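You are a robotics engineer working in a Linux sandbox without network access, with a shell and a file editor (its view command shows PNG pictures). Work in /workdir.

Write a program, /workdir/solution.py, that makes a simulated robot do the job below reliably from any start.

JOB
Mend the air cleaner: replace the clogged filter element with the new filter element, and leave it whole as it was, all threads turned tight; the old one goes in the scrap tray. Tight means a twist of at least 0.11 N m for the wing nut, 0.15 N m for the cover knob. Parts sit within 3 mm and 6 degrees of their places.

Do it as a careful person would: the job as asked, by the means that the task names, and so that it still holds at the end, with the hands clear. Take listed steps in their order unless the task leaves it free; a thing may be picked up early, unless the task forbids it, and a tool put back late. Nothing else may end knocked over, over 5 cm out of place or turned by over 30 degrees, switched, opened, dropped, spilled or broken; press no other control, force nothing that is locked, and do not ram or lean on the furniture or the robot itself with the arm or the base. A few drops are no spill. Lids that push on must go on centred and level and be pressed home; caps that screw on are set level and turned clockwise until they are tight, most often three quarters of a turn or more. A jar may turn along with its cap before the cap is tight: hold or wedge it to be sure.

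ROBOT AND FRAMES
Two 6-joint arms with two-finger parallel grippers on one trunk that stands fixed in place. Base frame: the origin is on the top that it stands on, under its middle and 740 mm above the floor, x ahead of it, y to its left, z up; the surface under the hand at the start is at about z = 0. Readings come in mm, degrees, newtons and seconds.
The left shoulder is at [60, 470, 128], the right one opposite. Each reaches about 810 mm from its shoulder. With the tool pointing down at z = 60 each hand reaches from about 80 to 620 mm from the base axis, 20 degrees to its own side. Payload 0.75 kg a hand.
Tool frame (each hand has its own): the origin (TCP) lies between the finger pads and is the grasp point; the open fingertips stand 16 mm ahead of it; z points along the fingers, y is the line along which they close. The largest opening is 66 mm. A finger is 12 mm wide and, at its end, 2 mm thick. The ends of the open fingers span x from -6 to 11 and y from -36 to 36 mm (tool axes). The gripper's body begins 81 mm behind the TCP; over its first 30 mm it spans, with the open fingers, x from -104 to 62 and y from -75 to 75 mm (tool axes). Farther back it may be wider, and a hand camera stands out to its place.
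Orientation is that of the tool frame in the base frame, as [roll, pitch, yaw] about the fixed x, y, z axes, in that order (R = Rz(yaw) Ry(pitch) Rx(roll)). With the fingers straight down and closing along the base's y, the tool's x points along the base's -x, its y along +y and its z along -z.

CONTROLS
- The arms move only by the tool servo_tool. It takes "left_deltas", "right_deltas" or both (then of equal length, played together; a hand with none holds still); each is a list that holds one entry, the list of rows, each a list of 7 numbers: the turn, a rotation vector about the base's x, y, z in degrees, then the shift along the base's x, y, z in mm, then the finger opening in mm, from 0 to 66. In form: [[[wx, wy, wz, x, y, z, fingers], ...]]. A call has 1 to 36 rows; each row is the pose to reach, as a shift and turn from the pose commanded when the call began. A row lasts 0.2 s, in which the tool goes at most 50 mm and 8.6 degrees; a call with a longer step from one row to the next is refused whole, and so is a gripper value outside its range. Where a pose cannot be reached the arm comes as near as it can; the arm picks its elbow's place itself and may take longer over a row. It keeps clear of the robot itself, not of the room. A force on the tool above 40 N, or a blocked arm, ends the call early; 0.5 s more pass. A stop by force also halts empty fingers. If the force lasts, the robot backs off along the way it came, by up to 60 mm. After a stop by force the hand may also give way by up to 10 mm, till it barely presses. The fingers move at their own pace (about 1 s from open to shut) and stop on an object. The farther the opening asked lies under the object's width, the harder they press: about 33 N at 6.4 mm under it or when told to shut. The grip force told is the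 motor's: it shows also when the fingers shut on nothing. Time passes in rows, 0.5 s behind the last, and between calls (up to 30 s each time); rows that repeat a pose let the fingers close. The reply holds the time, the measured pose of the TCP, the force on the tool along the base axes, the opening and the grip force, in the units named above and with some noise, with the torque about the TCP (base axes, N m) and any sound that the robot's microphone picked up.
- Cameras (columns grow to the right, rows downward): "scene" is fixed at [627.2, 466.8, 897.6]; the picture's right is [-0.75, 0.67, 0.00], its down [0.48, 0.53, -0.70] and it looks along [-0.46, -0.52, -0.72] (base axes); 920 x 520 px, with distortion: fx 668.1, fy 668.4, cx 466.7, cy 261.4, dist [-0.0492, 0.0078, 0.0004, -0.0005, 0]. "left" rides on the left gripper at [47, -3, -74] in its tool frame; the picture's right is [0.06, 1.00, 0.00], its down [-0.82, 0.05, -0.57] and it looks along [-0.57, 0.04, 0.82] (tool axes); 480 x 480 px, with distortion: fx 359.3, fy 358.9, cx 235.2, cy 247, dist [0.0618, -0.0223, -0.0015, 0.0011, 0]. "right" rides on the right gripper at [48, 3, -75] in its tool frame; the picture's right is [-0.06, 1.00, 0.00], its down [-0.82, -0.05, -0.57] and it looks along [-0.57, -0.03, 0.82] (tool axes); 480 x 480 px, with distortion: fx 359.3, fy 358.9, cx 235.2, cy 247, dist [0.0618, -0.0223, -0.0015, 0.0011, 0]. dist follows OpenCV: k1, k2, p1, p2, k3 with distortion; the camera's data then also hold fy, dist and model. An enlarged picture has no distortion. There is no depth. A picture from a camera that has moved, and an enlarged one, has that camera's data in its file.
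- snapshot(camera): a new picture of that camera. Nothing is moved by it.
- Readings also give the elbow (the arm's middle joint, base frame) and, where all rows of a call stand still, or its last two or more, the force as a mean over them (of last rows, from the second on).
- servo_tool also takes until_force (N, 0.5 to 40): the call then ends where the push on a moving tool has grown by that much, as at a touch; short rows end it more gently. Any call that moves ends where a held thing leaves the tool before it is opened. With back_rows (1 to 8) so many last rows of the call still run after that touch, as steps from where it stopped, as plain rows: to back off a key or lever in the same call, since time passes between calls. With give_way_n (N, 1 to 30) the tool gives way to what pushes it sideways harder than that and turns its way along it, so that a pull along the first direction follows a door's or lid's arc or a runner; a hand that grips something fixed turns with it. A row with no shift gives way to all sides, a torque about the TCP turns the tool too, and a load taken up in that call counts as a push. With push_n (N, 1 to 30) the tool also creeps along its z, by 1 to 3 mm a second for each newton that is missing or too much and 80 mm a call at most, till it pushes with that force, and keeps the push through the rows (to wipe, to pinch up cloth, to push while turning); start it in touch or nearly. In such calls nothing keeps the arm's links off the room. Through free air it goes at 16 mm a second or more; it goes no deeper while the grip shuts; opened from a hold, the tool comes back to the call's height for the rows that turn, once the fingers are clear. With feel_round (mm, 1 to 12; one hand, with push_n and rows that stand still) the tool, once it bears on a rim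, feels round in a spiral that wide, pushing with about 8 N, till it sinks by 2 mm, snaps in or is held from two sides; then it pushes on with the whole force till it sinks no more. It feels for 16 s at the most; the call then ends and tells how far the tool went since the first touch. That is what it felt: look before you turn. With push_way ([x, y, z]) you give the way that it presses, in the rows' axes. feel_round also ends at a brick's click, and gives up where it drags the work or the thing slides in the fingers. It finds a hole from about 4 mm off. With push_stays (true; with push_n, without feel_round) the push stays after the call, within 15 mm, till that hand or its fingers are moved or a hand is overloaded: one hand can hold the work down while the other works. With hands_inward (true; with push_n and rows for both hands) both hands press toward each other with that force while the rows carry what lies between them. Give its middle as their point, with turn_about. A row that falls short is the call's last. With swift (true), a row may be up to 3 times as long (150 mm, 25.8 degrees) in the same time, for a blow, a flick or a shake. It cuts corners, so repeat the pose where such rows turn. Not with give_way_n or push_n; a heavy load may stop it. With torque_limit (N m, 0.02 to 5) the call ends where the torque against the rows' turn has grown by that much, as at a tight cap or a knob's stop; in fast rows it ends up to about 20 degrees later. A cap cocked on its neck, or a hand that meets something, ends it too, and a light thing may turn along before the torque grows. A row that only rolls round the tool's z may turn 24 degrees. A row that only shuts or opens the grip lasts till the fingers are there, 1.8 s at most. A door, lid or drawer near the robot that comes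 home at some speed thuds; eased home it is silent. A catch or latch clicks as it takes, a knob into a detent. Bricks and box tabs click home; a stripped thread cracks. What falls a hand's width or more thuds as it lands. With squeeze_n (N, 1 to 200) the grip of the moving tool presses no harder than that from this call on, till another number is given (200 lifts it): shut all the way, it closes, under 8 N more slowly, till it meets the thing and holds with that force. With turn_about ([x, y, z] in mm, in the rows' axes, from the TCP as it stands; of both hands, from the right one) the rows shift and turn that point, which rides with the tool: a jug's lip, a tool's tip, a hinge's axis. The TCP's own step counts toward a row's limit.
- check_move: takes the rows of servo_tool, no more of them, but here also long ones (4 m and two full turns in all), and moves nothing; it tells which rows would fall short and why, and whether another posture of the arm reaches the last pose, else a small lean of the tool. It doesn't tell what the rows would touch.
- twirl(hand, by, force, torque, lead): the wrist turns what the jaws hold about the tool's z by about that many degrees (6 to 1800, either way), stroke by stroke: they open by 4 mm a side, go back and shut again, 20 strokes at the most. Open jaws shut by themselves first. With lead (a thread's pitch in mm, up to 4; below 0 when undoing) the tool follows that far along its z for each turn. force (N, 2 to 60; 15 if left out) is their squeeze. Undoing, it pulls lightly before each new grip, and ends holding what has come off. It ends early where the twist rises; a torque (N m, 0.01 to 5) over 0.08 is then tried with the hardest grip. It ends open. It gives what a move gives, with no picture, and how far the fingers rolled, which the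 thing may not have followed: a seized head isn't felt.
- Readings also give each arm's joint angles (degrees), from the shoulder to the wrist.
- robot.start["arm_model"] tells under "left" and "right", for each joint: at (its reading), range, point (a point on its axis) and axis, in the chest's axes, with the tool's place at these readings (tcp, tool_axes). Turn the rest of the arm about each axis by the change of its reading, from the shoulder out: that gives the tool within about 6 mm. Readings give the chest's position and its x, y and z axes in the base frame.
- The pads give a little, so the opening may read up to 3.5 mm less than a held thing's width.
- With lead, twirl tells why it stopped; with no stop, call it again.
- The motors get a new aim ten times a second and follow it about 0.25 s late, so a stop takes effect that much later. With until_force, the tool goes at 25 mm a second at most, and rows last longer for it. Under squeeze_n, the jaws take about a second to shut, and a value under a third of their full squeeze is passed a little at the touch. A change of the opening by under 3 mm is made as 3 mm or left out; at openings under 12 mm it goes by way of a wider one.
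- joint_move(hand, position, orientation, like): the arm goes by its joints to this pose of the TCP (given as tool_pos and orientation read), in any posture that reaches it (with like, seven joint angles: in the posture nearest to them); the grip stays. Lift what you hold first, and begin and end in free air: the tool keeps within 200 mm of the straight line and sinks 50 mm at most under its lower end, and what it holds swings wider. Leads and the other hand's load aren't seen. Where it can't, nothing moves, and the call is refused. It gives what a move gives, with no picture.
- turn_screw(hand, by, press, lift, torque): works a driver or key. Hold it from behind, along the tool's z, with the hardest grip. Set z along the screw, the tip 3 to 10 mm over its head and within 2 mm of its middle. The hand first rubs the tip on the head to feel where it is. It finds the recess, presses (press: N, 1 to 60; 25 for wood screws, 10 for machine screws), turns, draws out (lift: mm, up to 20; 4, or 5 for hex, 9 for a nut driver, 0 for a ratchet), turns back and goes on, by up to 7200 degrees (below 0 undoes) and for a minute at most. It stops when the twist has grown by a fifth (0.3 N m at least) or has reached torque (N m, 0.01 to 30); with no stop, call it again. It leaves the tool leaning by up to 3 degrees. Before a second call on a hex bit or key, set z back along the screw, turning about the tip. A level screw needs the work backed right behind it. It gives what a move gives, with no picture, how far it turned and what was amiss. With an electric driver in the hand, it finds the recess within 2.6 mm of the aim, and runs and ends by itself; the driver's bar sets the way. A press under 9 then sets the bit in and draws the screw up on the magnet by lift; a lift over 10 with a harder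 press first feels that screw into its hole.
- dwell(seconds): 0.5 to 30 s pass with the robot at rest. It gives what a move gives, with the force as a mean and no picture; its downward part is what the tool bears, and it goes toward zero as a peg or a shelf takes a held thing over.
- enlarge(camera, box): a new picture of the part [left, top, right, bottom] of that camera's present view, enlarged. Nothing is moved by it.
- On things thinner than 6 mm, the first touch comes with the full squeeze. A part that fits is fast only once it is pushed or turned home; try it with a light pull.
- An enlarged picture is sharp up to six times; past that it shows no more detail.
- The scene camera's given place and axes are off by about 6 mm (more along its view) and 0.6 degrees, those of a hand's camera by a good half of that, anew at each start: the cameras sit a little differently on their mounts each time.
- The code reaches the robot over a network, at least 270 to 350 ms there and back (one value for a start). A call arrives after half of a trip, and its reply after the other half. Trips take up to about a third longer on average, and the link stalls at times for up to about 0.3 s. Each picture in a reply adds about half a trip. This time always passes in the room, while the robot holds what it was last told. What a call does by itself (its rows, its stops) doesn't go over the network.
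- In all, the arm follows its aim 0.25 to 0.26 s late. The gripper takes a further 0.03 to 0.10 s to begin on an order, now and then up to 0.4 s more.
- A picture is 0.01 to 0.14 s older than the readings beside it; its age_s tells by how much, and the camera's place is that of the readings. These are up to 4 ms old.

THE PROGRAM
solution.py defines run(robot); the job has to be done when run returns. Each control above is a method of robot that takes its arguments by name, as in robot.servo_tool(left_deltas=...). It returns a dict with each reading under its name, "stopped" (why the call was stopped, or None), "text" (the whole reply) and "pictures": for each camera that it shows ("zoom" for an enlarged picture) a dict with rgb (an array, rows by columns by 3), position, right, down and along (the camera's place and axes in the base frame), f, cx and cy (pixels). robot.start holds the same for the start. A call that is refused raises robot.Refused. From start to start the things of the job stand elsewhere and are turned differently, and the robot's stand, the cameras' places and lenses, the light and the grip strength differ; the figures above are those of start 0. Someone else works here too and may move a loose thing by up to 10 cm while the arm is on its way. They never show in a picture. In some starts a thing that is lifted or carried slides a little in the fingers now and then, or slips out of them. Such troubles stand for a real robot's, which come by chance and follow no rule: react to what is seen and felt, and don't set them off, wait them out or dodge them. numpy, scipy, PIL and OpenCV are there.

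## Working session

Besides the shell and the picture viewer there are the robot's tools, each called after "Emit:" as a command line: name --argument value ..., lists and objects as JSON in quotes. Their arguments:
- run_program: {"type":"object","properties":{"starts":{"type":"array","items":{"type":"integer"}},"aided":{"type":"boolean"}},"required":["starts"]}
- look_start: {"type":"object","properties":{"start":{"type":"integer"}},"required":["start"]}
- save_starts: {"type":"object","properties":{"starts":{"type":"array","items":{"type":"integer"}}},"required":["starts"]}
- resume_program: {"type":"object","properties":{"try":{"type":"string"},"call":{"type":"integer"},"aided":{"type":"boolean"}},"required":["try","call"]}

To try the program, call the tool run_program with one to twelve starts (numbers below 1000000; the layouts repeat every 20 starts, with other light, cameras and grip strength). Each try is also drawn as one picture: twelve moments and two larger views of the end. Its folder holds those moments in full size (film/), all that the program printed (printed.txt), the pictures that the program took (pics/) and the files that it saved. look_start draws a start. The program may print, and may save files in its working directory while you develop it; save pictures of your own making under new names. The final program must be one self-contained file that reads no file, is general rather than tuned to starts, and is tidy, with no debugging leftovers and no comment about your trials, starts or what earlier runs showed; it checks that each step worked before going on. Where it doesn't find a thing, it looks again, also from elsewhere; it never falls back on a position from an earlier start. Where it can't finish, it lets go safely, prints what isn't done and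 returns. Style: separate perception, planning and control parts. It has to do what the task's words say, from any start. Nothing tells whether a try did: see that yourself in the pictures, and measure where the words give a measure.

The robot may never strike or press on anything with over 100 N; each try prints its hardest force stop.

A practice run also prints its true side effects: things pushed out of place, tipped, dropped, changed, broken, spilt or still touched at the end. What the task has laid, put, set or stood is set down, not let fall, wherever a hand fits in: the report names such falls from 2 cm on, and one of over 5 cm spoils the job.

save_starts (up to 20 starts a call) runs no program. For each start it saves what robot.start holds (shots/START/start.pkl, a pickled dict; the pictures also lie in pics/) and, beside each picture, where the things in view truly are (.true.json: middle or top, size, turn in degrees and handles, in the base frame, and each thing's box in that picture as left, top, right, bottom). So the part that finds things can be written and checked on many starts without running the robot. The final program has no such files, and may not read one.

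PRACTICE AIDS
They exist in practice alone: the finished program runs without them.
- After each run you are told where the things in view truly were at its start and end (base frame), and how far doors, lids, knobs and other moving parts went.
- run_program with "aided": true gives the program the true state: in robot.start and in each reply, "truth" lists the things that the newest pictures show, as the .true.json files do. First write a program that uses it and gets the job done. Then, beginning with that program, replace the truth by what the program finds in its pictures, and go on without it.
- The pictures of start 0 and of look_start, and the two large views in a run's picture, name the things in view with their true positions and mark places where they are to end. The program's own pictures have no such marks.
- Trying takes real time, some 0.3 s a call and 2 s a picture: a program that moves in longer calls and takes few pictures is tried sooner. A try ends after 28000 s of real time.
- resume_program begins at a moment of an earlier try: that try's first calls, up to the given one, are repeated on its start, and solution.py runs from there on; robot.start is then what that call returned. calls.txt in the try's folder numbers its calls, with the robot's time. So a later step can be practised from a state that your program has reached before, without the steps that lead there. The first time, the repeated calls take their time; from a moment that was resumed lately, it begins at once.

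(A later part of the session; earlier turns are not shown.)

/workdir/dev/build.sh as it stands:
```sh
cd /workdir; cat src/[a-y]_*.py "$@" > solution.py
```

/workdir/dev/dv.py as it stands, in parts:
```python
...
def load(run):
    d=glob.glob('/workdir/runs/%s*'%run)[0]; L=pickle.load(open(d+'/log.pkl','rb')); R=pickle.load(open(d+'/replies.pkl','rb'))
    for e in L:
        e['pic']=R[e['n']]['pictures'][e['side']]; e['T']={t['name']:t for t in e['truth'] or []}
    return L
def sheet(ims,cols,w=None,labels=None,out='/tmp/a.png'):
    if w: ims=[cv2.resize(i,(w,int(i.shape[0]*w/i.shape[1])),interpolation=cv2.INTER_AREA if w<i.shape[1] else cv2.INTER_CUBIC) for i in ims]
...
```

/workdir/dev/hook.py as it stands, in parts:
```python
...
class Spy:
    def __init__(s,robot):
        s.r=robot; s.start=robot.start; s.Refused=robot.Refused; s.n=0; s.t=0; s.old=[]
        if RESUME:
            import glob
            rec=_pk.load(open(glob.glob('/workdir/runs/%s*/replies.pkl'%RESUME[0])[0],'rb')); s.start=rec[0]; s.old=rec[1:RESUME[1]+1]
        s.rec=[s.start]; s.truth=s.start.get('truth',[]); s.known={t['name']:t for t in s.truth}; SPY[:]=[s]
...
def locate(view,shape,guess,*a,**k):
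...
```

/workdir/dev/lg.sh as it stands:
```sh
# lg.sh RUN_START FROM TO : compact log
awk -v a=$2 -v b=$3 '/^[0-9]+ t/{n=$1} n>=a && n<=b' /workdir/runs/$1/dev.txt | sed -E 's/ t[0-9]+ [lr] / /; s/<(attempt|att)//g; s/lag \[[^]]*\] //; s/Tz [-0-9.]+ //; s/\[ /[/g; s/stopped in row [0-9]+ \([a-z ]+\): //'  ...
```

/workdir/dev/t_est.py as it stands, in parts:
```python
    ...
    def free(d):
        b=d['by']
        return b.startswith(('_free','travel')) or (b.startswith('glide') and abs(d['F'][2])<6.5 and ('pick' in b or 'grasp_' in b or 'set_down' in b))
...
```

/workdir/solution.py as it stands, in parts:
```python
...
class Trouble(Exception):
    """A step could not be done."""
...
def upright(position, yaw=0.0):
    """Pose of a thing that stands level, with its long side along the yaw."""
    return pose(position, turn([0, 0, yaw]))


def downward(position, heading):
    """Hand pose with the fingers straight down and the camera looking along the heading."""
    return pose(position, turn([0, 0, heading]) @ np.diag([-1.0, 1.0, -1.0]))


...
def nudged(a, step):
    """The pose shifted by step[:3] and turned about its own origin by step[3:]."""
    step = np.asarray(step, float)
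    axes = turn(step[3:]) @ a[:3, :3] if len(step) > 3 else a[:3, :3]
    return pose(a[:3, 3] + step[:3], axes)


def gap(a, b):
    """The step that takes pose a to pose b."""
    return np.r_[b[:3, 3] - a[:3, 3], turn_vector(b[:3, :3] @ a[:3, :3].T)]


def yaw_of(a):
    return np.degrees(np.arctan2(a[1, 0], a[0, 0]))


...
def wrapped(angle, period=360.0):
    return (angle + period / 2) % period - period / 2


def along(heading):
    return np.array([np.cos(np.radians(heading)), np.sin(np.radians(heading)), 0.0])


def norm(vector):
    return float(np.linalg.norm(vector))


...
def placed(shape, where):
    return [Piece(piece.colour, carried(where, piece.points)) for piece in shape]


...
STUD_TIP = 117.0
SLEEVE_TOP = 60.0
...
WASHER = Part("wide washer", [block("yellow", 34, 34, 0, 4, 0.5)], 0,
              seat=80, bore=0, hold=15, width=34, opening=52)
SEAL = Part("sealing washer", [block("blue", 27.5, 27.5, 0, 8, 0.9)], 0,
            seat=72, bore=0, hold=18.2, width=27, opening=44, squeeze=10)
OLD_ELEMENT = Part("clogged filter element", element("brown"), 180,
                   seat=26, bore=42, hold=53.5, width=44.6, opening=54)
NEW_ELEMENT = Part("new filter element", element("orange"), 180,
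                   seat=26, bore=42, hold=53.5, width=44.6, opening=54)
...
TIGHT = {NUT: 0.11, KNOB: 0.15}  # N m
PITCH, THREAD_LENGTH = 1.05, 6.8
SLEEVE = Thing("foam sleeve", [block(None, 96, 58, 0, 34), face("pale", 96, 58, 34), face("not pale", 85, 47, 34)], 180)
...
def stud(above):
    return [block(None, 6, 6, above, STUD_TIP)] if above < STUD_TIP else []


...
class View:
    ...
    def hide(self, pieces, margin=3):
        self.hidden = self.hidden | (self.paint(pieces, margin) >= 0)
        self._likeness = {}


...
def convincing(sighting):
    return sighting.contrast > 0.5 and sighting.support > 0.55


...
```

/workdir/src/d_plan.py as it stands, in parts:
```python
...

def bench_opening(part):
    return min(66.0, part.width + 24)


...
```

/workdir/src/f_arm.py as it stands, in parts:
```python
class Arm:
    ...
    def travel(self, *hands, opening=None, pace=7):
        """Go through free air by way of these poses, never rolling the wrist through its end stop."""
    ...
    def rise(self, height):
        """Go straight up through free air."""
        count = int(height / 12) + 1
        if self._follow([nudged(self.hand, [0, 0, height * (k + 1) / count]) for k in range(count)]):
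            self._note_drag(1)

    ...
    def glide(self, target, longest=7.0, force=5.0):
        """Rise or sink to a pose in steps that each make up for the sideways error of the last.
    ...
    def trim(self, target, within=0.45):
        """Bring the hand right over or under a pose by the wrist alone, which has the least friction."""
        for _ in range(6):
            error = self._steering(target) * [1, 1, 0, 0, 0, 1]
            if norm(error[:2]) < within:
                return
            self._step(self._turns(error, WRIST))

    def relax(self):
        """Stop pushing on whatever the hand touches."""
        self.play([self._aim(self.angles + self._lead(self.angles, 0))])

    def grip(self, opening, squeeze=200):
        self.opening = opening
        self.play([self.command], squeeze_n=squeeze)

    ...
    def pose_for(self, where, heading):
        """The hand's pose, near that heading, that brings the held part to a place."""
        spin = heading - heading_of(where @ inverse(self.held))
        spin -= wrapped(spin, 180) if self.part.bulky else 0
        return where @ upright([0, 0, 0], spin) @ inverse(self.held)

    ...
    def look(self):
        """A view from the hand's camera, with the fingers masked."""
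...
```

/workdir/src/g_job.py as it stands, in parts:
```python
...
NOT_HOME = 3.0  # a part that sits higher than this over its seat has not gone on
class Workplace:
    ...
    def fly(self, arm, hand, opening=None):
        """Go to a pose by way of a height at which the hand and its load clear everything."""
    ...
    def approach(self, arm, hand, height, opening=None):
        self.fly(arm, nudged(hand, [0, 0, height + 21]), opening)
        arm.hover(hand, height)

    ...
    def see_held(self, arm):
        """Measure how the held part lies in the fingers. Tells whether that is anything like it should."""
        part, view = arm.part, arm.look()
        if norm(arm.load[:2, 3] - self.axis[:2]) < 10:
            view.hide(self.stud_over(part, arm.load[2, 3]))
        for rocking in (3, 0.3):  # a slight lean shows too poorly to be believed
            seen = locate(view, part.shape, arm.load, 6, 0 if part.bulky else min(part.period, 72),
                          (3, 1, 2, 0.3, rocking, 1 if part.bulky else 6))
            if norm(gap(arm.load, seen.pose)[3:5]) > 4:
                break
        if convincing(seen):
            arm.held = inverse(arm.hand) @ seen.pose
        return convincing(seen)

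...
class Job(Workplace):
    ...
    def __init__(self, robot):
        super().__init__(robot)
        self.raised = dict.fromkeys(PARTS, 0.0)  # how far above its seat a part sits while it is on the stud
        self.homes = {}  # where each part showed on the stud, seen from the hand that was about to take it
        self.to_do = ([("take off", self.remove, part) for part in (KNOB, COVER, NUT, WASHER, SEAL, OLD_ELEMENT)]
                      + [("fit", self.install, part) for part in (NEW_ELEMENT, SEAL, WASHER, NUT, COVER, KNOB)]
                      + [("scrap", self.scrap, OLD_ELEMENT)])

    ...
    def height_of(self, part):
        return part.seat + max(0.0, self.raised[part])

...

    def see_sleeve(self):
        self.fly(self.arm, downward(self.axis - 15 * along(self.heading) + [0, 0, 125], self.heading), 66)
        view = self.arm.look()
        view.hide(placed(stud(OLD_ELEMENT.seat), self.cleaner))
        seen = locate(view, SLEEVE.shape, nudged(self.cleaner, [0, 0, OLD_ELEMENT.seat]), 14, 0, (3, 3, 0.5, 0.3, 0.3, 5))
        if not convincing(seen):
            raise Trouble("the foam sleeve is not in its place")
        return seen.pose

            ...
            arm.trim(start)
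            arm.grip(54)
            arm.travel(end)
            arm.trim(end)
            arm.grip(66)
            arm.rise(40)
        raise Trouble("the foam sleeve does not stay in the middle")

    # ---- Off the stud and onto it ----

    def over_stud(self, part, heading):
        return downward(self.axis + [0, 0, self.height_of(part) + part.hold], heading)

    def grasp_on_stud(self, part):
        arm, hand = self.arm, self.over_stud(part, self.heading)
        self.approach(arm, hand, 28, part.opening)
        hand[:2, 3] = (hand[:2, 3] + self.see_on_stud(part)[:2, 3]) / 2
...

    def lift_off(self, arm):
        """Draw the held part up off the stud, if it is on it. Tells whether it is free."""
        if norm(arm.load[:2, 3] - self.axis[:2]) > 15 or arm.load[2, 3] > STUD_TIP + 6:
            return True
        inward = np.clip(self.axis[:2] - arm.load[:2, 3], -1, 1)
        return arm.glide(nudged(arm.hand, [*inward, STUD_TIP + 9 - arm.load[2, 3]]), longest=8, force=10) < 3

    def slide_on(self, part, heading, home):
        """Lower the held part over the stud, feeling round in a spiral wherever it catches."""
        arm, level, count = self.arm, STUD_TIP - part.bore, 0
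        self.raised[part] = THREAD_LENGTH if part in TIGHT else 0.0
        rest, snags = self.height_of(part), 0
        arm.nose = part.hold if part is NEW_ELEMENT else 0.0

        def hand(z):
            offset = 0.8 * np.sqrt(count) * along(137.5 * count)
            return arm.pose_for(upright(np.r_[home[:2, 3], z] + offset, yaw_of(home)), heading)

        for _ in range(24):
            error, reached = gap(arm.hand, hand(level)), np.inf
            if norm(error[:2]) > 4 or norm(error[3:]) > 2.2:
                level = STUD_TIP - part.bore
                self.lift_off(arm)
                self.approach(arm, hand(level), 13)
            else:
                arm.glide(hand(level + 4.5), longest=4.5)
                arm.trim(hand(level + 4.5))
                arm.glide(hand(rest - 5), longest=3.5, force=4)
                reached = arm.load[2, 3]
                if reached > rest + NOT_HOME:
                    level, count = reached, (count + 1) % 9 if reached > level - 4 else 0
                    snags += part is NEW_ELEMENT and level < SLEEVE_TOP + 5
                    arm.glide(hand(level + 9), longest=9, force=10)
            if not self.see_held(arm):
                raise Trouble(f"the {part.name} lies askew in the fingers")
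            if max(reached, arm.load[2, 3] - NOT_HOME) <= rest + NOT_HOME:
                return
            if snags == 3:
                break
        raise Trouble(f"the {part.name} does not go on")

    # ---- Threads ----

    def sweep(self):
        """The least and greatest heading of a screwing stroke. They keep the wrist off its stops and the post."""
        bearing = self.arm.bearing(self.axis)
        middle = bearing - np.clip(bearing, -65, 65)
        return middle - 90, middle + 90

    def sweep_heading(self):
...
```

```bash
cd /workdir && cat runs/03[34]_start*/dev.txt | grep -E 'SEE (cover see_held|new filter element see_held|clogged filter element see_held)' | awk '{n=$2; t=$NF; if (NR%2==1) print n, t}' | sort | uniq -c | awk '{printf "%s:%s(%s) ", $2,$3,$1} END{print ""}'
```

```text
clogged:0.1/0(2) clogged:0.1/2(1) clogged:0.2/0(1) clogged:0.2/1(1) clogged:0.3/0(2) clogged:0.4/0(2) clogged:0.5/0(1) clogged:0.5/1(1) clogged:0.6/1(1) clogged:0.8/0(2) clogged:0.8/2(1) clogged:0.9/1(1) clogged:1.1/0(1) clogged:1.1/2(1) clogged:1.2/0(1) clogged:1.2/1(1) clogged:1.3/1(1) clogged:1.4/1(1) clogged:1.5/1(3) clogged:1.6/1(3) clogged:1.9/2(1) clogged:2.0/2(1) clogged:2.1/1(1) clogged:2.3/2(1) cover:0.1/0(3) cover:0.2/0(6) cover:0.2/1(4) cover:0.3/0(1) cover:0.4/0(2) cover:0.5/0(1) cover:0.5/1(1) cover:0.7/0(2) cover:1.1/1(1) cover:1.2/0(1) cover:1.4/1(1) cover:1.7/0(1) cover:1.8/0(1) cover:1.9/0(1) cover:2.1/0(1) cover:3.0/0(1) cover:3.8/1(1) new:0.1/0(5) new:0.1/1(2) new:0.1/5(1) new:0.1/9(1) new:0.2/0(4) new:0.2/1(7) new:0.2/3(1) new:0.3/0(1) new:0.3/1(2) new:0.3/2(1) new:0.4/0(4) new:0.4/1(2) new:0.4/2(2) new:0.5/0(3) new:0.5/1(1) new:0.5/2(1) new:0.5/9(1) new:0.6/0(2) new:0.7/1(1) new:0.8/0(3) new:0.8/3(1) new:0.9/0(2) new:0.9/2(2) new:0.](4) new:1.3/1(1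) new:1.6/11(1) new:1.8/4(1) new:10.1/9(1) new:10.8/20(1) new:11.2/12(1) new:12.7/13(1) new:13.2/14(1) new:16.1/17(1) new:16.2/17(1) new:2.4/2(1) new:2.5/2(1) new:2.5/4(1) new:2.6/4(1) new:3.1/3(1) new:5.9/7(1) new:8.0/7(1) new:8.2/7(1) new:9.7/10(1) 
```

```bash
cd /workdir && for s in 3 8 7 2 1; do echo "== $s"; grep -E 'SEE (foam sleeve|new filter element see_held|new filter element sight|clogged filter element sight|wide washer sight_on_stud<see_on|sealing washer sight_on_stud<see_on)' runs/034_start$s/dev.txt | sed -E 's/SEE (.{6}).* (see_held|see_sleeve|sight_on_stud<seek|sight_on_stud<see_on).*moved (\[[^]]*\]) ERR/\1 \2 \3/' | awk '{k=$1 $2; if(c[k]++<4) print}' | cut -c1-130; done; grep -c "grip<centre_sleeve" runs/034_*/dev.txt
```

```text
== 3
wide w sight_on_stud<see_on [-0.3 2. 1.4 0.2 -0. 1.2] [-0.2 2. 1.4] yaw 0.0 tilt 0.2/0
wide w sight_on_stud<see_on [-0.5 2.6 1.3 0.2 -0.1 0.6] [-0.5 2.6 1.3] yaw 0.0 tilt 0.2/0
sealin sight_on_stud<see_on [-0.8 2.3 1. -0. -0. -0.5] [-0.7 2.3 1. ] yaw 0.0 tilt 0.0/0
sealin sight_on_stud<see_on [-1.1 2.6 0.8 -0.1 -0. -0.3] [-1.1 2.6 0.8] yaw 0.0 tilt 0.1/0
clogge sight_on_stud<see_on [-0.7 2.9 0.7 -0.3 0. -0.1] [-0.6 3. 0.7] yaw -0.1 tilt 0.3/0
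clogge sight_on_stud<see_on [-0.7 3.3 0.6 -0.6 0. 0. ] [-0.7 3.6 0.6] yaw 0.0 tilt 0.6/0
foam s see_sleeve [-1.4 2.1 0.8 -0.1 0. 0.2] [-0.4 2.1 0.8] yaw 0.2 tilt 0.1/0
new fi see_held [ 0.1 0.2 0.1 -0.5 -0. 0.2] [-0.7 2.3 0.6] yaw 0.4 tilt 0.2/0
new fi see_held [ 0.1 0.4 0.2 -0.1 -0. 0.2] [-0.6 2.3 0.7] yaw 0.4 tilt 0.2/0
new fi see_held [-0. -0. 0.1 0. 0. 0. ] [-0.5 2.3 0.8] yaw 0.1 tilt 0.1/0
new fi see_held [-0. -0. 0.1 0. 0. 0. ] [-0.5 2.3 0.8] yaw 0.1 tilt 0.1/0
foam s see_sleeve [-2. -1.2 0.8 -0.2 0. 0.2] [-0. 1.8 0.8] yaw 0.2 tilt 0.2/0
foam s see_sleeve [-1.9 2.9 0.9 -0.2 0. 0.3] [0.1 2. 0.9] yaw 0.3 tilt 0.2/0
== 8
wide w sight_on_stud<see_on [-0.2 0.9 0.3 0.2 0. 0.9] [-0.2 0.9 0.3] yaw 0.0 tilt 0.2/0
wide w sight_on_stud<see_on [-0.3 0.9 0.2 0.2 -0. 1.3] [-0.3 0.9 0.2] yaw 0.0 tilt 0.2/0
sealin sight_on_stud<see_on [-1.3 1. 0.6 -0.1 0. -0. ] [-0.3 1.1 0.6] yaw 0.0 tilt 0.1/0
sealin sight_on_stud<see_on [-1.4 1.2 0.1 -0.1 0. 0. ] [-0.4 1.3 0.1] yaw 0.0 tilt 0.2/0
clogge sight_on_stud<see_on [-0.5 1.7 0.5 -0.5 -0. 0.1] [-0.5 1.9 0.5] yaw 0.1 tilt 0.5/0
clogge sight_on_stud<see_on [-0.7 1.6 0. 0.1 -0. -0.1] [-0.7 1.6 0. ] yaw -0.1 tilt 0.1/0
foam s see_sleeve [-0.9 1.1 0.2 -0. 0. -0.2] [0.1 1.1 0.2] yaw -0.2 tilt 0.1/0
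new fi see_held [-0. 1.5 -5.9 1.1 0. -0. ] [ 0.1 1.6 -0. ] yaw -0.2 tilt 1.0/1
new fi see_held [-0. 1. -6.2 0.3 -0. -0.1] [ 0.1 1.5 -0.3] yaw -0.3 tilt 0.3/1
new fi see_held [ 0. 0.4 0.3 0.5 -0. -0. ] [-0.4 1.8 -0.1] yaw -0.4 tilt 0.4/0
new fi see_held [ 0. 0.1 0.2 0.2 -0. -0. ] [-0.4 1.7 -0.2] yaw -0.4 tilt 0.1/0
== 7
wide w sight_on_stud<see_on [-0.1 0.7 0.1 0.2 0. 1.5] [-0.1 0.7 0.1] yaw 0.0 tilt 0.2/0
wide w sight_on_stud<see_on [-0.2 0.6 0.1 0.3 0.1 0.3] [-0.2 0.5 0.1] yaw 0.0 tilt 0.3/0
sealin sight_on_stud<see_on [-0.4 0.8 0.3 -0. -0.1 0.3] [-0.5 0.8 0.3] yaw 0.0 tilt 0.1/0
sealin sight_on_stud<see_on [-0.5 1.1 -0.2 -0.1 0.1 0.3] [-0.5 1.1 -0.2] yaw 0.0 tilt 0.1/0
clogge sight_on_stud<see_on [-1. 1.6 0.1 -0.2 0.1 -0.4] [-0.9 1.6 0.1] yaw -0.4 tilt 0.2/0
clogge sight_on_stud<see_on [-1. 1. -0.8 -0.8 0.1 0.1] [-0.9 1.3 -0.8] yaw 0.1 tilt 0.8/0
foam s see_sleeve [-0.5 0.6 0.3 -0. 0. 0.1] [-0.4 0.6 0.3] yaw 0.1 tilt 0.0/0
new fi see_held [ 0. -0.8 -0.3 -0.5 -0. 0.2] [-0.4 1. -0.5] yaw 0.3 tilt 0.5/0
new fi see_held [ 0. -0.6 -0.3 -0.2 0. 0.2] [-0.4 1.1 -0.5] yaw 0.3 tilt 0.2/0
new fi see_held [-0.1 0.4 0.1 0.5 -0. -0.2] [-0.7 1.1 -0.4] yaw -0.2 tilt 0.6/0
new fi see_held [-0. 0.2 0.1 0.2 -0. -0.2] [-0.7 0.9 -0.5] yaw -0.2 tilt 0.5/0
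== 2
wide w sight_on_stud<see_on [-0.5 -1.1 -0.2 -0.1 0. -0.9] [-0.5 -1.1 -0.2] yaw 0.0 tilt 0.1/0
wide w sight_on_stud<see_on [-0.7 -0.5 -0.1 -0. -0. 0.5] [-0.7 -0.5 -0.1] yaw 0.0 tilt 0.0/0
sealin sight_on_stud<see_on [ 0.4 -0.9 0.4 0.1 0.1 0.5] [-0.6 -1. 0.4] yaw 0.0 tilt 0.1/0
sealin sight_on_stud<see_on [ 0.3 -1. -0.1 0.1 0. -0. ] [-0.7 -1. -0.1] yaw 0.0 tilt 0.1/0
clogge sight_on_stud<see_on [-0.6 -1.7 0.4 -0.1 -0. -0.3] [-0.7 -1.7 0.4] yaw -0.3 tilt 0.1/0
clogge sight_on_stud<see_on [-0.7 -0.9 -0.4 0.5 0. 0.2] [-0.7 -1.1 -0.4] yaw 0.2 tilt 0.5/0
foam s see_sleeve [-0.2 -0.2 0.2 0.1 -0. -0.1] [-0.2 -0.2 0.2] yaw -0.1 tilt 0.1/0
new fi see_held [ 0. -0.2 -0.1 0.7 -0. -0.1] [-0.3 -1.1 -0.8] yaw -0.2 tilt 0.7/1
new fi see_held [-0. -0.6 0. 0.1 -0. -0.1] [-0.4 -1.3 -0.7] yaw -0.2 tilt 0.3/1
new fi see_held [ 0.1 4.3 0.9 5.9 -0. -0.2] [-0.6 -0.9 0.2] yaw -0.2 tilt 5.9/7
new fi see_held [-0. 0.5 -0.2 0.8 -0. 0. ] [-0.4 -1.1 -0.2] yaw 0.1 tilt 1.0/2
== 1
wide w sight_on_stud<see_on [ 0.2 -1.1 -0.9 -0.1 -0.1 0.5] [ 0.2 -1.1 -0.9] yaw 0.0 tilt 0.1/0
wide w sight_on_stud<see_on [ 0.1 -1.1 -0.8 -0.1 -0.1 -0.2] [ 0.1 -1. -0.8] yaw 0.0 tilt 0.2/0
sealin sight_on_stud<see_on [-0.6 -1.4 -0.2 0. 0. 0.6] [ 0.4 -1.4 -0.2] yaw 0.0 tilt 0.0/0
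sealin sight_on_stud<see_on [-0.7 -1.6 -0.5 0.1 -0. 0.3] [ 0.3 -1.6 -0.5] yaw 0.0 tilt 0.1/0
clogge sight_on_stud<see_on [ 0.1 -1.7 -0.6 -0.2 -0.1 -0.3] [ 0.1 -1.6 -0.6] yaw -0.3 tilt 0.2/0
clogge sight_on_stud<see_on [ 0.5 -1.5 -1.3 0.2 -0.1 -0.2] [ 0.5 -1.6 -1.3] yaw -0.2 tilt 0.2/0
foam s see_sleeve [-0.5 -0.7 -0.3 -0. -0. 0.1] [-0.5 -1.7 -0.3] yaw 0.1 tilt 0.0/0
new fi see_held [ 0. 0.2 -0. 0. -0. -0.2] [ 0.7 -1.5 -1. ] yaw -0.1 tilt 0.2/1
new fi see_held [ 0. 0.2 -0. 0. -0. -0.2] [ 0.7 -1.5 -1. ] yaw -0.1 tilt 0.2/1
new fi see_held [ 0.1 -0.1 -0. -0.2 -0. -0.1] [-0. -1.5 -1.4] yaw 0.0 tilt 0.1/0
new fi see_held [ 0.1 -0.1 -0. -0.1 -0.1 -0.1] [-0. -1.5 -1.4] yaw 0.1 tilt 0.1/0
runs/034_start1/dev.txt:0
runs/034_start2/dev.txt:0
runs/034_start3/dev.txt:2
runs/034_start5/dev.txt:0
runs/034_start7/dev.txt:0
runs/034_start8/dev.txt:0
```

```bash
cd /workdir && python - <<'EOF'
def sub(path, old, new, count=1):
    s=open(path).read()
    assert s.count(old)>=1, (path, old)
    if count==1: assert s.count(old)==1, (path, old, s.count(old))
    open(path,'w').write(s.replace(old,new))
s=open('src/g_job.py').read()
a=s.index('    def see_sleeve(self):'); b=s.index('    # ---- Off the stud and onto it ----')
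s=s[:a]+'''    def see_sleeve(self, guess, radius):
        view = self.arm.look()
        view.hide(placed(stud(OLD_ELEMENT.seat), self.cleaner))
        seen = locate(view, SLEEVE.shape, upright([*guess[:2, 3], OLD_ELEMENT.seat], yaw_of(guess)), radius, 0,
                      (3, 3, 1.5, 0.3, 0.3, 5))
        if not convincing(seen):
            raise Trouble("the foam sleeve is not in its place")
        return seen.pose

    def centre_sleeve(self):
        """Slide the loose sleeve to the middle if it is off. Returns the place for the element that goes into it.

        The sleeve's rim is measured from as near as a held element's top, so that the camera's errors cancel.
        """
        arm, z = self.arm, SLEEVE_TOP + NEW_ELEMENT.hold - NEW_ELEMENT.height
        middle = np.mean([self.homes.get(part, self.cleaner)[:2, 3] for part in (WASHER, SEAL, OLD_ELEMENT)], axis=0)
        self.fly(arm, downward(self.axis - 15 * along(self.heading) + [0, 0, 125], self.heading), 66)
        sleeve = self.see_sleeve(self.cleaner, 14)
        hand = downward([*sleeve[:2, 3], z], self.heading + wrapped(yaw_of(sleeve) - self.heading, 180))
        self.approach(arm, hand, 20)
        if arm.glide(hand, longest=5) > 3:
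            raise Trouble("the fingers ran into something at the foam sleeve")
        for allowed in (1.1, 1.1, 1.3, 1.5, 2.0, 2.5):
            sleeve = self.see_sleeve(sleeve, 6)
            offset, skew = sleeve[:2, 3] - middle, wrapped(yaw_of(sleeve) - self.heading, 180)
            if norm(offset) < allowed and abs(skew) < 2.5:
                arm.rise(50)
                return upright([*(middle + 0.8 * offset + self.dodge), 0], yaw_of(sleeve))
            arm.shift(downward([*sleeve[:2, 3], z], self.heading + skew))
            arm.grip(54)
            arm.shift(downward([*middle, z], self.heading))
            arm.grip(66)
            sleeve = upright([*middle, 0], self.heading)
        raise Trouble("the foam sleeve does not stay in the middle")

'''+s[b:]
a=s.index('    def lift_off(self, arm):'); b=s.index('    # ---- Threads ----')
s=s[:a]+'''    def lift_off(self, arm):
        """Draw the held part up off the stud, if it is on it. Tells whether it is free."""
        if norm(arm.load[:2, 3] - self.axis[:2]) > 15 or arm.load[2, 3] > STUD_TIP + 6:
            return True
        top = nudged(arm.hand, [0, 0, STUD_TIP + 9 - arm.load[2, 3]])
        for count in range(7):
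            aim = nudged(top, spiral(count))
            if count:
                arm.glide(nudged(aim, [0, 0, arm.hand[2, 3] - top[2, 3] - 4]), longest=2.5, force=3)
            if arm.glide(aim, longest=8, force=10) < 3:
                return True
        return False

    def slide_on(self, part, heading, home):
        """Lower the held part over the stud, feeling round in a spiral wherever it catches."""
        arm, level, count = self.arm, STUD_TIP - part.bore, 0
        self.raised[part] = THREAD_LENGTH if part in TIGHT else 0.0
        rest = self.height_of(part)
        arm.nose = part.hold if part is NEW_ELEMENT else 0.0

        def hand(z):
            return arm.pose_for(upright(np.r_[home[:2, 3], z] + spiral(count), yaw_of(home)), heading)

        for _ in range(24):
            error, reached = gap(arm.hand, hand(level)), np.inf
            if norm(error[:2]) < 4 and norm(error[3:]) < 2.2:
                arm.glide(hand(level + 4), longest=4.5)
                arm.trim(hand(level + 4))
                arm.glide(hand(rest - 5), longest=3.5, force=4)
                reached = arm.load[2, 3]
                if reached > rest + NOT_HOME:
                    level, count = reached, (count + 1) % 9 if reached > level - 4 else 0
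                    arm.glide(hand(level + 7.5), longest=9, force=10)
            elif part is NEW_ELEMENT and level < SLEEVE_TOP + 5:
                self.dodge += np.clip(8 * arm.load[:2, 2], -0.7, 0.7)  # it swings toward the end that has caught
                raise Trouble(f"the {part.name} catches on the foam sleeve")
            else:
                level = STUD_TIP - part.bore
                self.lift_off(arm)
                self.approach(arm, hand(level), 13)
            if not self.see_held(arm):
                raise Trouble(f"the {part.name} lies askew in the fingers")
            if max(reached, arm.load[2, 3] - NOT_HOME) <= rest + NOT_HOME:
                return
        raise Trouble(f"the {part.name} does not go on")

'''+s[b:]
open('src/g_job.py','w').write(s)
sub('src/g_job.py','''seen from the hand that was about to take it
''','''seen from the hand that was about to take it
        self.dodge = np.zeros(2)  # how far the new element is aimed away from where it has caught on the sleeve
''')
sub('src/g_job.py','''if norm(gap(arm.load, seen.pose)[3:5]) > 4:''','''if norm(gap(arm.load, seen.pose)[3:5]) > (1.8 if part is NEW_ELEMENT else 4):''')
sub('src/g_job.py','tries=6','tries=8')
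sub('src/f_arm.py','''    def relax(self):''','''    def shift(self, target):
        """Go a short way sideways to a pose, and get there closely."""
        self.travel(target)
        self.trim(target)

    def relax(self):''')
sub('src/d_plan.py','''def bench_opening(part):''','''def spiral(count):
    """The sideways offset of each further try at a hole."""
    return 0.8 * np.sqrt(count) * along(137.5 * count)


def bench_opening(part):''')
EOF
sed -i 's/_pk.dump(SPY\[0\].rec,open(.replies.pkl.,.wb.))/_pk.dump(squeeze(SPY[0].rec),open("replies.pkl","wb"))/' dev/hook.py
cat >> dev/hook.py <<'EOF'
def squeeze(rec):
    for r in rec:
        for p in (r.get('pictures') or {}).values():
            if isinstance(p.get('rgb'),np.ndarray): p['rgb']=cv2.imencode('.png',np.ascontiguousarray(p['rgb']))[1].tobytes()
    return rec
EOF
grep -n "squeeze(SPY" dev/hook.py | cut -c1-60
python - <<'EOF'
s=open('/workdir/dev/dv.py').read()
s=s.replace("""        e['pic']=R[e['n']]['pictures'][e['side']];""","""        e['pic']=R[e['n']]['pictures'][e['side']]
        if isinstance(e['pic']['rgb'],bytes): e['pic']['rgb']=cv2.imdecode(np.frombuffer(e['pic']['rgb'],np.uint8),1)
        pass;""")
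open('/workdir/dev/dv.py','w').write(s)
s=open('/workdir/dev/hook.py').read()
s=s.replace("""; s.start=rec[0]; s.old""","""; [p.update(rgb=cv2.imdecode(np.frombuffer(p['rgb'],np.uint8),1)) for r in rec for p in (r.get('pictures') or {}).values() if isinstance(p['rgb'],bytes)]; s.start=rec[0]; s.old""")
open('/workdir/dev/hook.py','w').write(s)
EOF
sh dev/build.sh dev/hook.py dev/m_job.py; python -c "import ast;ast.parse(open('solution.py').read())"; df -h /workdir | tail -1; du -sh runs
```

```text
87:def save(): _pk.dump(LOG,open('log.pkl','wb')); JOB and _
/dev/vda        252G  2.1G   80G   3% /
534M	runs
```

Emit:
run_program --starts '[5,4,9,10,11,12,15,16]' --aided true

```text
start 5: the program ran to its end; ended at 1540 s after 1112 calls; force stops 0; side effects: none; picture: runs/035_start5/film.png
truly, at the start (base frame, mm): new filter element middle [307.0, -102.0, 23.0], turned -172.0 degrees; air cleaner cover middle [170.0, -20.0, 68.0], turned 90.0 degrees; cover knob middle [170.0, -20.0, 121.0], turned 90.0 degrees; scrap top [50.0, 250.0, 4.0], turned 90.0 degrees; scrap tray middle [50.0, 250.0, 15.0], turned 90.0 degrees
truly, at the end (base frame, mm): air cleaner cover middle [170.0, -20.0, 68.0], turned 90.0 degrees; cover knob middle [170.0, -20.0, 121.0], turned -109.0 degrees; clogged filter element middle [47.0, 245.0, 27.0], turned 90.0 degrees; scrap top [50.0, 250.0, 4.0], turned 90.0 degrees; scrap tray middle [50.0, 250.0, 15.0], turned 90.0 degrees

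start 4: the program ran to its end; ended at 963 s after 662 calls; force stops 0; side effects: none; picture: runs/035_start4/film.png
truly, at the start (base frame, mm): new filter element middle [121.0, 232.0, 23.0], turned 24.0 degrees; air cleaner cover middle [180.0, 20.0, 68.0], turned -90.0 degrees; cover knob middle [180.0, 20.0, 121.0], turned -90.0 degrees; scrap top [300.0, -250.0, 4.0], turned -90.0 degrees; scrap tray middle [300.0, -250.0, 15.0], turned -90.0 degrees; leaflet middle [571.0, -17.0, 133.0], turned -96.0 degrees
truly, at the end (base frame, mm): new filter element middle [121.0, 232.0, 23.0], turned 24.0 degrees; foam sleeve middle [179.0, 22.0, 43.0], turned -90.0 degrees; sealing washer middle [315.0, 267.0, 4.0], turned -90.0 degrees; wide washer middle [244.0, 258.0, 2.0], turned -90.0 degrees; air cleaner cover middle [343.0, 159.0, 42.0], turned -91.0 degrees; wing nut middle [43.0, 167.0, 9.0], turned -111.0 degrees; cover knob middle [224.0, 177.0, 11.0], turned 107.0 degrees; clogged filter element middle [303.0, 0.0, 23.0], turned -90.0 degrees; scrap top [300.0, -250.0, 4.0], turned -90.0 degrees; scrap tray middle [300.0, -250.0, 15.0], turned -90.0 degrees

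start 9: the program ran to its end; ended at 1618 s after 1131 calls; force stops 0; side effects: none; picture: runs/035_start9/film.png
truly, at the start (base frame, mm): new filter element middle [299.0, 342.0, 23.0], turned -97.0 degrees; air cleaner cover middle [180.0, 20.0, 68.0], turned -90.0 degrees; cover knob middle [180.0, 20.0, 121.0], turned -90.0 degrees; scrap top [300.0, -250.0, 4.0], turned -90.0 degrees; scrap tray middle [300.0, -250.0, 15.0], turned -90.0 degrees; leaflet middle [544.0, -98.0, 133.0], turned -81.0 degrees
truly, at the end (base frame, mm): air cleaner cover middle [179.0, 20.0, 68.0], turned -90.0 degrees; cover knob middle [180.0, 20.0, 121.0], turned -85.0 degrees; clogged filter element middle [302.0, -244.0, 27.0], turned -89.0 degrees; scrap top [300.0, -250.0, 4.0], turned -90.0 degrees; scrap tray middle [300.0, -250.0, 15.0], turned -90.0 degrees

start 10: the program ran to its end; ended at 1057 s after 704 calls; force stops 0; side effects: none; picture: runs/035_start10/film.png
truly, at the start (base frame, mm): new filter element middle [345.0, 239.0, 23.0], turned 151.0 degrees; air cleaner cover middle [230.0, 70.0, 68.0], turned -90.0 degrees; cover knob middle [230.0, 70.0, 121.0], turned -90.0 degrees; scrap top [350.0, -200.0, 4.0], turned -90.0 degrees; scrap tray middle [350.0, -200.0, 15.0], turned -90.0 degrees; leaflet middle [598.0, 67.0, 133.0], turned -82.0 degrees
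truly, at the end (base frame, mm): new filter element middle [345.0, 239.0, 23.0], turned 151.0 degrees; foam sleeve middle [230.0, 70.0, 43.0], turned -90.0 degrees; sealing washer middle [234.0, 301.0, 4.0], turned -90.0 degrees; wide washer middle [352.0, 130.0, 2.0], turned -90.0 degrees; air cleaner cover middle [72.0, 173.0, 42.0], turned -91.0 degrees; wing nut middle [172.0, 230.0, 9.0], turned -111.0 degrees; cover knob middle [233.0, 231.0, 11.0], turned 109.0 degrees; clogged filter element middle [351.0, -8.0, 23.0], turned -90.0 degrees; scrap top [350.0, -200.0, 4.0], turned -90.0 degrees; scrap tray middle [350.0, -200.0, 15.0], turned -90.0 degrees

start 11: the program ran to its end; ended at 1047 s after 718 calls; force stops 0; side effects: none; picture: runs/035_start11/film.png
truly, at the start (base frame, mm): new filter element middle [64.0, -262.0, 23.0], turned 171.0 degrees; air cleaner cover middle [220.0, -20.0, 68.0], turned 90.0 degrees; cover knob middle [220.0, -20.0, 121.0], turned 90.0 degrees; scrap top [100.0, 250.0, 4.0], turned 90.0 degrees; scrap tray middle [100.0, 250.0, 15.0], turned 90.0 degrees
truly, at the end (base frame, mm): new filter element middle [64.0, -262.0, 23.0], turned 171.0 degrees; foam sleeve middle [220.0, -20.0, 43.0], turned 90.0 degrees; sealing washer middle [218.0, -249.0, 4.0], turned 90.0 degrees; wide washer middle [88.0, -179.0, 2.0], turned 91.0 degrees; air cleaner cover middle [379.0, -160.0, 42.0], turned 89.0 degrees; wing nut middle [159.0, -180.0, 9.0], turned -111.0 degrees; cover knob middle [219.0, -180.0, 11.0], turned -111.0 degrees; clogged filter element middle [340.0, 4.0, 23.0], turned 90.0 degrees; scrap top [100.0, 250.0, 4.0], turned 90.0 degrees; scrap tray middle [100.0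, 250.0, 15.0], turned 90.0 degrees

start 12: the program ran to its end; ended at 1038 s after 695 calls; force stops 0; side effects: none; picture: runs/035_start12/film.png
truly, at the start (base frame, mm): new filter element middle [229.0, 246.0, 23.0], turned 56.0 degrees; air cleaner cover middle [230.0, 70.0, 68.0], turned -90.0 degrees; cover knob middle [230.0, 70.0, 121.0], turned -90.0 degrees; scrap top [350.0, -200.0, 4.0], turned -90.0 degrees; scrap tray middle [350.0, -200.0, 15.0], turned -90.0 degrees; leaflet middle [561.0, -10.0, 133.0], turned -87.0 degrees
truly, at the end (base frame, mm): new filter element middle [229.0, 246.0, 23.0], turned 56.0 degrees; foam sleeve middle [230.0, 72.0, 43.0], turned -90.0 degrees; sealing washer middle [228.0, 333.0, 4.0], turned -88.0 degrees; wide washer middle [348.0, 264.0, 2.0], turned -90.0 degrees; air cleaner cover middle [68.0, 173.0, 42.0], turned -91.0 degrees; wing nut middle [349.0, 193.0, 9.0], turned -103.0 degrees; cover knob middle [350.0, 125.0, 11.0], turned 102.0 degrees; clogged filter element middle [351.0, 5.0, 23.0], turned -90.0 degrees; scrap top [350.0, -200.0, 4.0], turned -90.0 degrees; scrap tray middle [350.0, -200.0, 15.0], turned -90.0 degrees

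start 15: the program ran to its end; ended at 1890 s after 1302 calls; force stops 0; side effects: none; picture: runs/035_start15/film.png
truly, at the start (base frame, mm): new filter element middle [326.0, 200.0, 23.0], turned 11.0 degrees; air cleaner cover middle [230.0, 70.0, 68.0], turned -90.0 degrees; cover knob middle [230.0, 70.0, 121.0], turned -90.0 degrees; scrap top [350.0, -200.0, 4.0], turned -90.0 degrees; scrap tray middle [350.0, -200.0, 15.0], turned -90.0 degrees; leaflet middle [552.0, 152.0, 133.0], turned -88.0 degrees
truly, at the end (base frame, mm): air cleaner cover middle [230.0, 69.0, 68.0], turned -90.0 degrees; cover knob middle [230.0, 70.0, 121.0], turned -20.0 degrees; clogged filter element middle [349.0, -198.0, 27.0], turned -89.0 degrees; scrap top [350.0, -200.0, 4.0], turned -90.0 degrees; scrap tray middle [350.0, -200.0, 15.0], turned -90.0 degrees

start 16: the program ran to its end; ended at 1583 s after 1083 calls; force stops 0; side effects: none; picture: runs/035_start16/film.png
truly, at the start (base frame, mm): new filter element middle [295.0, -177.0, 23.0], turned 80.0 degrees; air cleaner cover middle [220.0, -20.0, 68.0], turned 90.0 degrees; cover knob middle [220.0, -20.0, 121.0], turned 90.0 degrees; scrap tray middle [100.0, 250.0, 15.0], turned 90.0 degrees
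truly, at the end (base frame, mm): air cleaner cover middle [220.0, -21.0, 68.0], turned 91.0 degrees; cover knob middle [220.0, -20.0, 121.0], turned -127.0 degrees; clogged filter element middle [98.0, 246.0, 27.0], turned 89.0 degrees; scrap top [100.0, 250.0, 4.0], turned 90.0 degrees; scrap tray middle [100.0, 250.0, 15.0], turned 90.0 degrees
```

```bash
cd /workdir; for s in 5 4 9 10 11 12 15 16; do echo "== $s"; grep -E '^!!! TR|^DONE|^FAILED' runs/035_start$s/dev.txt | cut -c1-150 | uniq -c | head -n 8;  grep -E 'SEE (foam sleeve|new filter element see_held)' runs/035_start$s/dev.txt | sed -E 's/SEE (.{6}).* (see_held|see_sleeve)[^ ]* (c[0-9.]+ s[0-9.]+ v[0-9.]+).*moved (\[[^]]*\]) ERR/\1 \3 \4/' | head -n 5 | cut -c1-130; done
```

```text
== 5
      1 DONE 1535.7
foam s c0.80 s0.85 v0.95 [-0.2 -3.4 -0. 0. -0.1 -0. ] [-0.2 -1.4 -0. ] yaw -0.0 tilt 0.1/0
foam s c0.51 s0.56 v0.66 [ 0. -0.4 -0.6 -0.1 0. -0.3] [-0.1 -1.7 -0.6] yaw -0.4 tilt 0.1/0
foam s c0.59 s0.65 v0.73 [ 2.2 0.6 -0.4 -0.1 0. -0.3] [-0.1 -2.1 -0.4] yaw -0.3 tilt 0.1/0
foam s c0.58 s0.62 v0.71 [ 0.2 -1.2 -0.6 0. 0. -0.4] [ 0. -1.9 -0.6] yaw -0.4 tilt 0.0/0
new fi c0.97 s1.00 v0.70 [-0. 0.1 -0.4 0.5 -0. -0. ] [-0.5 -1.2 -1.6] yaw -0.3 tilt 0.5/1
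== 4
      1 !!! TROUBLE grasp<grasp_on_stud<remove<attempt the fingers missed the sealing washer
      8 !!! TROUBLE see_sleeve<centre_sleeve<install<attempt the foam sleeve is not in its place
      1 FAILED the foam sleeve is not in its place
foam s c0.79 s0.86 v0.96 [-1.8 2.8 0.2 -0. 0. -0.3] [-0.8 0.8 0.2] yaw -0.3 tilt 0.1/0
foam s c0.44 s0.48 v0.70 [-0.8 0.3 -0.2 -0.1 -0.1 -0.5] [-1.6 1.1 -0.2] yaw -0.8 tilt 0.1/0
foam s c0.80 s0.87 v0.96 [-1.8 2.5 0.1 -0. 0. -0.2] [-0.7 0.5 0.1] yaw -0.2 tilt 0.0/0
foam s c0.43 s0.46 v0.70 [-0.7 0.7 0. -0. -0. -0.4] [-1.4 1.2 0. ] yaw -0.7 tilt 0.0/0
foam s c0.80 s0.87 v0.96 [-1.5 2.7 0.4 -0. 0. -0.2] [-0.5 0.7 0.4] yaw -0.2 tilt 0.1/0
== 9
      1 DONE 1614.5
foam s c0.83 s0.96 v0.97 [-1.3 1.4 0.3 -0. 0. 0.3] [-0.3 1.4 0.3] yaw 0.3 tilt 0.0/0
foam s c0.57 s0.70 v0.77 [-0.3 0.4 -0.5 -0.2 -0. -0.4] [-0.6 1.9 -0.5] yaw -0.2 tilt 0.2/0
new fi c0.97 s0.91 v0.84 [ 0. -0.6 0.1 -0.2 0. -0.1] [-0.5 1.6 -0.1] yaw -0.2 tilt 0.4/0
new fi c0.97 s0.90 v0.84 [ 0. -0.5 0.2 -0.1 -0. -0.1] [-0.5 1.7 -0. ] yaw -0.2 tilt 0.3/0
new fi c0.97 s0.90 v0.84 [ 0. 0.2 0.3 0.4 -0. -0. ] [-0.1 1.1 -0. ] yaw 0.0 tilt 0.9/1
== 10
      8 !!! TROUBLE see_sleeve<centre_sleeve<install<attempt the foam sleeve is not in its place
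      1 FAILED the foam sleeve is not in its place
foam s c0.76 s0.86 v0.97 [0.2 1.4 0.5 0. 0. 0.1] [0.3 1.4 0.5] yaw 0.1 tilt 0.0/0
foam s c0.49 s0.56 v0.75 [ 0.3 0.4 -0.4 -0.1 -0.1 -0.5] [ 0.5 1.8 -0.4] yaw -0.4 tilt 0.1/0
foam s c0.77 s0.88 v0.96 [0.1 1.7 0.2 0.1 0. 0.1] [0.1 1.7 0.2] yaw 0.1 tilt 0.1/0
foam s c0.48 s0.55 v0.75 [ 0.5 0.1 -0.3 -0.1 -0.1 -0.5] [ 0.6 1.9 -0.3] yaw -0.4 tilt 0.1/0
foam s c0.76 s0.85 v0.97 [ 0.1 1.6 0.4 -0. 0.1 0.1] [0.1 1.6 0.4] yaw 0.1 tilt 0.1/0
== 11
      8 !!! TROUBLE see_sleeve<centre_sleeve<install<attempt the foam sleeve is not in its place
      1 FAILED the foam sleeve is not in its place
foam s c0.81 s0.86 v0.98 [ 0.2 -0.9 -0. 0. -0. 0.1] [ 0.2 -0.9 -0. ] yaw 0.1 tilt 0.1/0
foam s c0.55 s0.54 v0.71 [ 0.1 -0.6 -0.8 -0. 0. -0.4] [ 0.3 -1.5 -0.8] yaw -0.3 tilt 0.1/0
foam s c0.80 s0.86 v0.97 [ 0.3 -0.9 -0.1 0. -0. 0. ] [ 0.3 -0.9 -0.1] yaw 0.0 tilt 0.1/0
foam s c0.58 s0.54 v0.69 [ 0.2 -0.4 -0.7 -0.2 0. -0.4] [ 0.5 -1.3 -0.7] yaw -0.3 tilt 0.2/0
foam s c0.81 s0.88 v0.97 [ 0.4 -1.2 -0.1 0. -0. 0. ] [ 0.4 -1.2 -0.1] yaw 0.0 tilt 0.0/0
== 12
      8 !!! TROUBLE see_sleeve<centre_sleeve<install<attempt the foam sleeve is not in its place
      1 FAILED the foam sleeve is not in its place
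foam s c0.75 s0.88 v0.97 [-0.4 3.1 0.3 -0. 0. 0. ] [-0.4 1.1 0.3] yaw 0.0 tilt 0.0/0
foam s c0.42 s0.49 v0.70 [-0.2 0.5 -0.1 -0.1 -0. -0.4] [-0.7 1.5 -0.1] yaw -0.4 tilt 0.1/0
foam s c0.76 s0.87 v0.97 [-0.5 3.2 0.6 -0. 0. 0. ] [-0.6 1.2 0.6] yaw 0.0 tilt 0.1/0
foam s c0.43 s0.47 v0.75 [-0. 0.4 0. 0. -0. -0.2] [-0.6 1.5 0. ] yaw -0.2 tilt 0.0/0
foam s c0.76 s0.87 v0.96 [-0.4 3.2 0.3 -0. 0. 0. ] [-0.4 1.2 0.3] yaw 0.0 tilt 0.0/0
== 15
      1 !!! TROUBLE travel<shift<centre_sleeve<install the left hand was stopped on its way
      1 !!! TROUBLE slide_on<install<attempt<att the new filter element catches on the foam sleeve
      1 !!! TROUBLE travel<shift<centre_sleeve<install the left hand was stopped on its way
      1 DONE 1885.6
foam s c0.79 s0.90 v0.96 [-0.4 2.8 -0.1 0. 0. 0.1] [ 0.6 0.8 -0.1] yaw 0.1 tilt 0.0/0
foam s c0.56 s0.63 v0.73 [ 0.4 -0.2 -1.2 -0.2 -0.2 -0.5] [ 1. 0.6 -1.2] yaw -0.4 tilt 0.2/0
foam s c0.80 s0.92 v0.96 [-0.3 2.3 -0. 0. 0. 0.2] [ 0.7 1.3 -0. ] yaw 0.2 tilt 0.0/0
foam s c0.55 s0.61 v0.73 [ 0.1 -0.2 -1. -0.3 -0.1 -0.6] [ 0.8 1.2 -1. ] yaw -0.3 tilt 0.3/0
new fi c0.97 s1.00 v0.78 [ 0.1 1.6 -0.2 -0.5 -0. 0.1] [-0. 1.2 -0.6] yaw -0.3 tilt 0.4/1
== 16
      1 DONE 1578.8
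foam s c0.81 s0.90 v0.96 [-0.2 -1.3 -0.2 -0. -0. 0. ] [-0.2 -1.3 -0.2] yaw 0.0 tilt 0.0/0
foam s c0.66 s0.76 v0.76 [-0. 0.2 -1.2 0.3 0.1 -0.4] [-0.2 -1.2 -1.2] yaw -0.4 tilt 0.3/0
new fi c0.97 s0.92 v0.83 [ 0. 0.7 0.1 0.2 -0. 0.3] [-0.5 -1.5 -1. ] yaw -0.1 tilt 0.1/0
new fi c0.97 s0.92 v0.83 [ 0. 0.6 0.1 0.1 -0. 0.3] [-0.5 -1.5 -1. ] yaw -0.1 tilt 0.0/0
new fi c0.98 s1.00 v0.79 [ 0. 0.2 -0.1 0.3 0. -0.2] [-0.3 -0.8 -1. ] yaw -0.5 tilt 0.1/0
```

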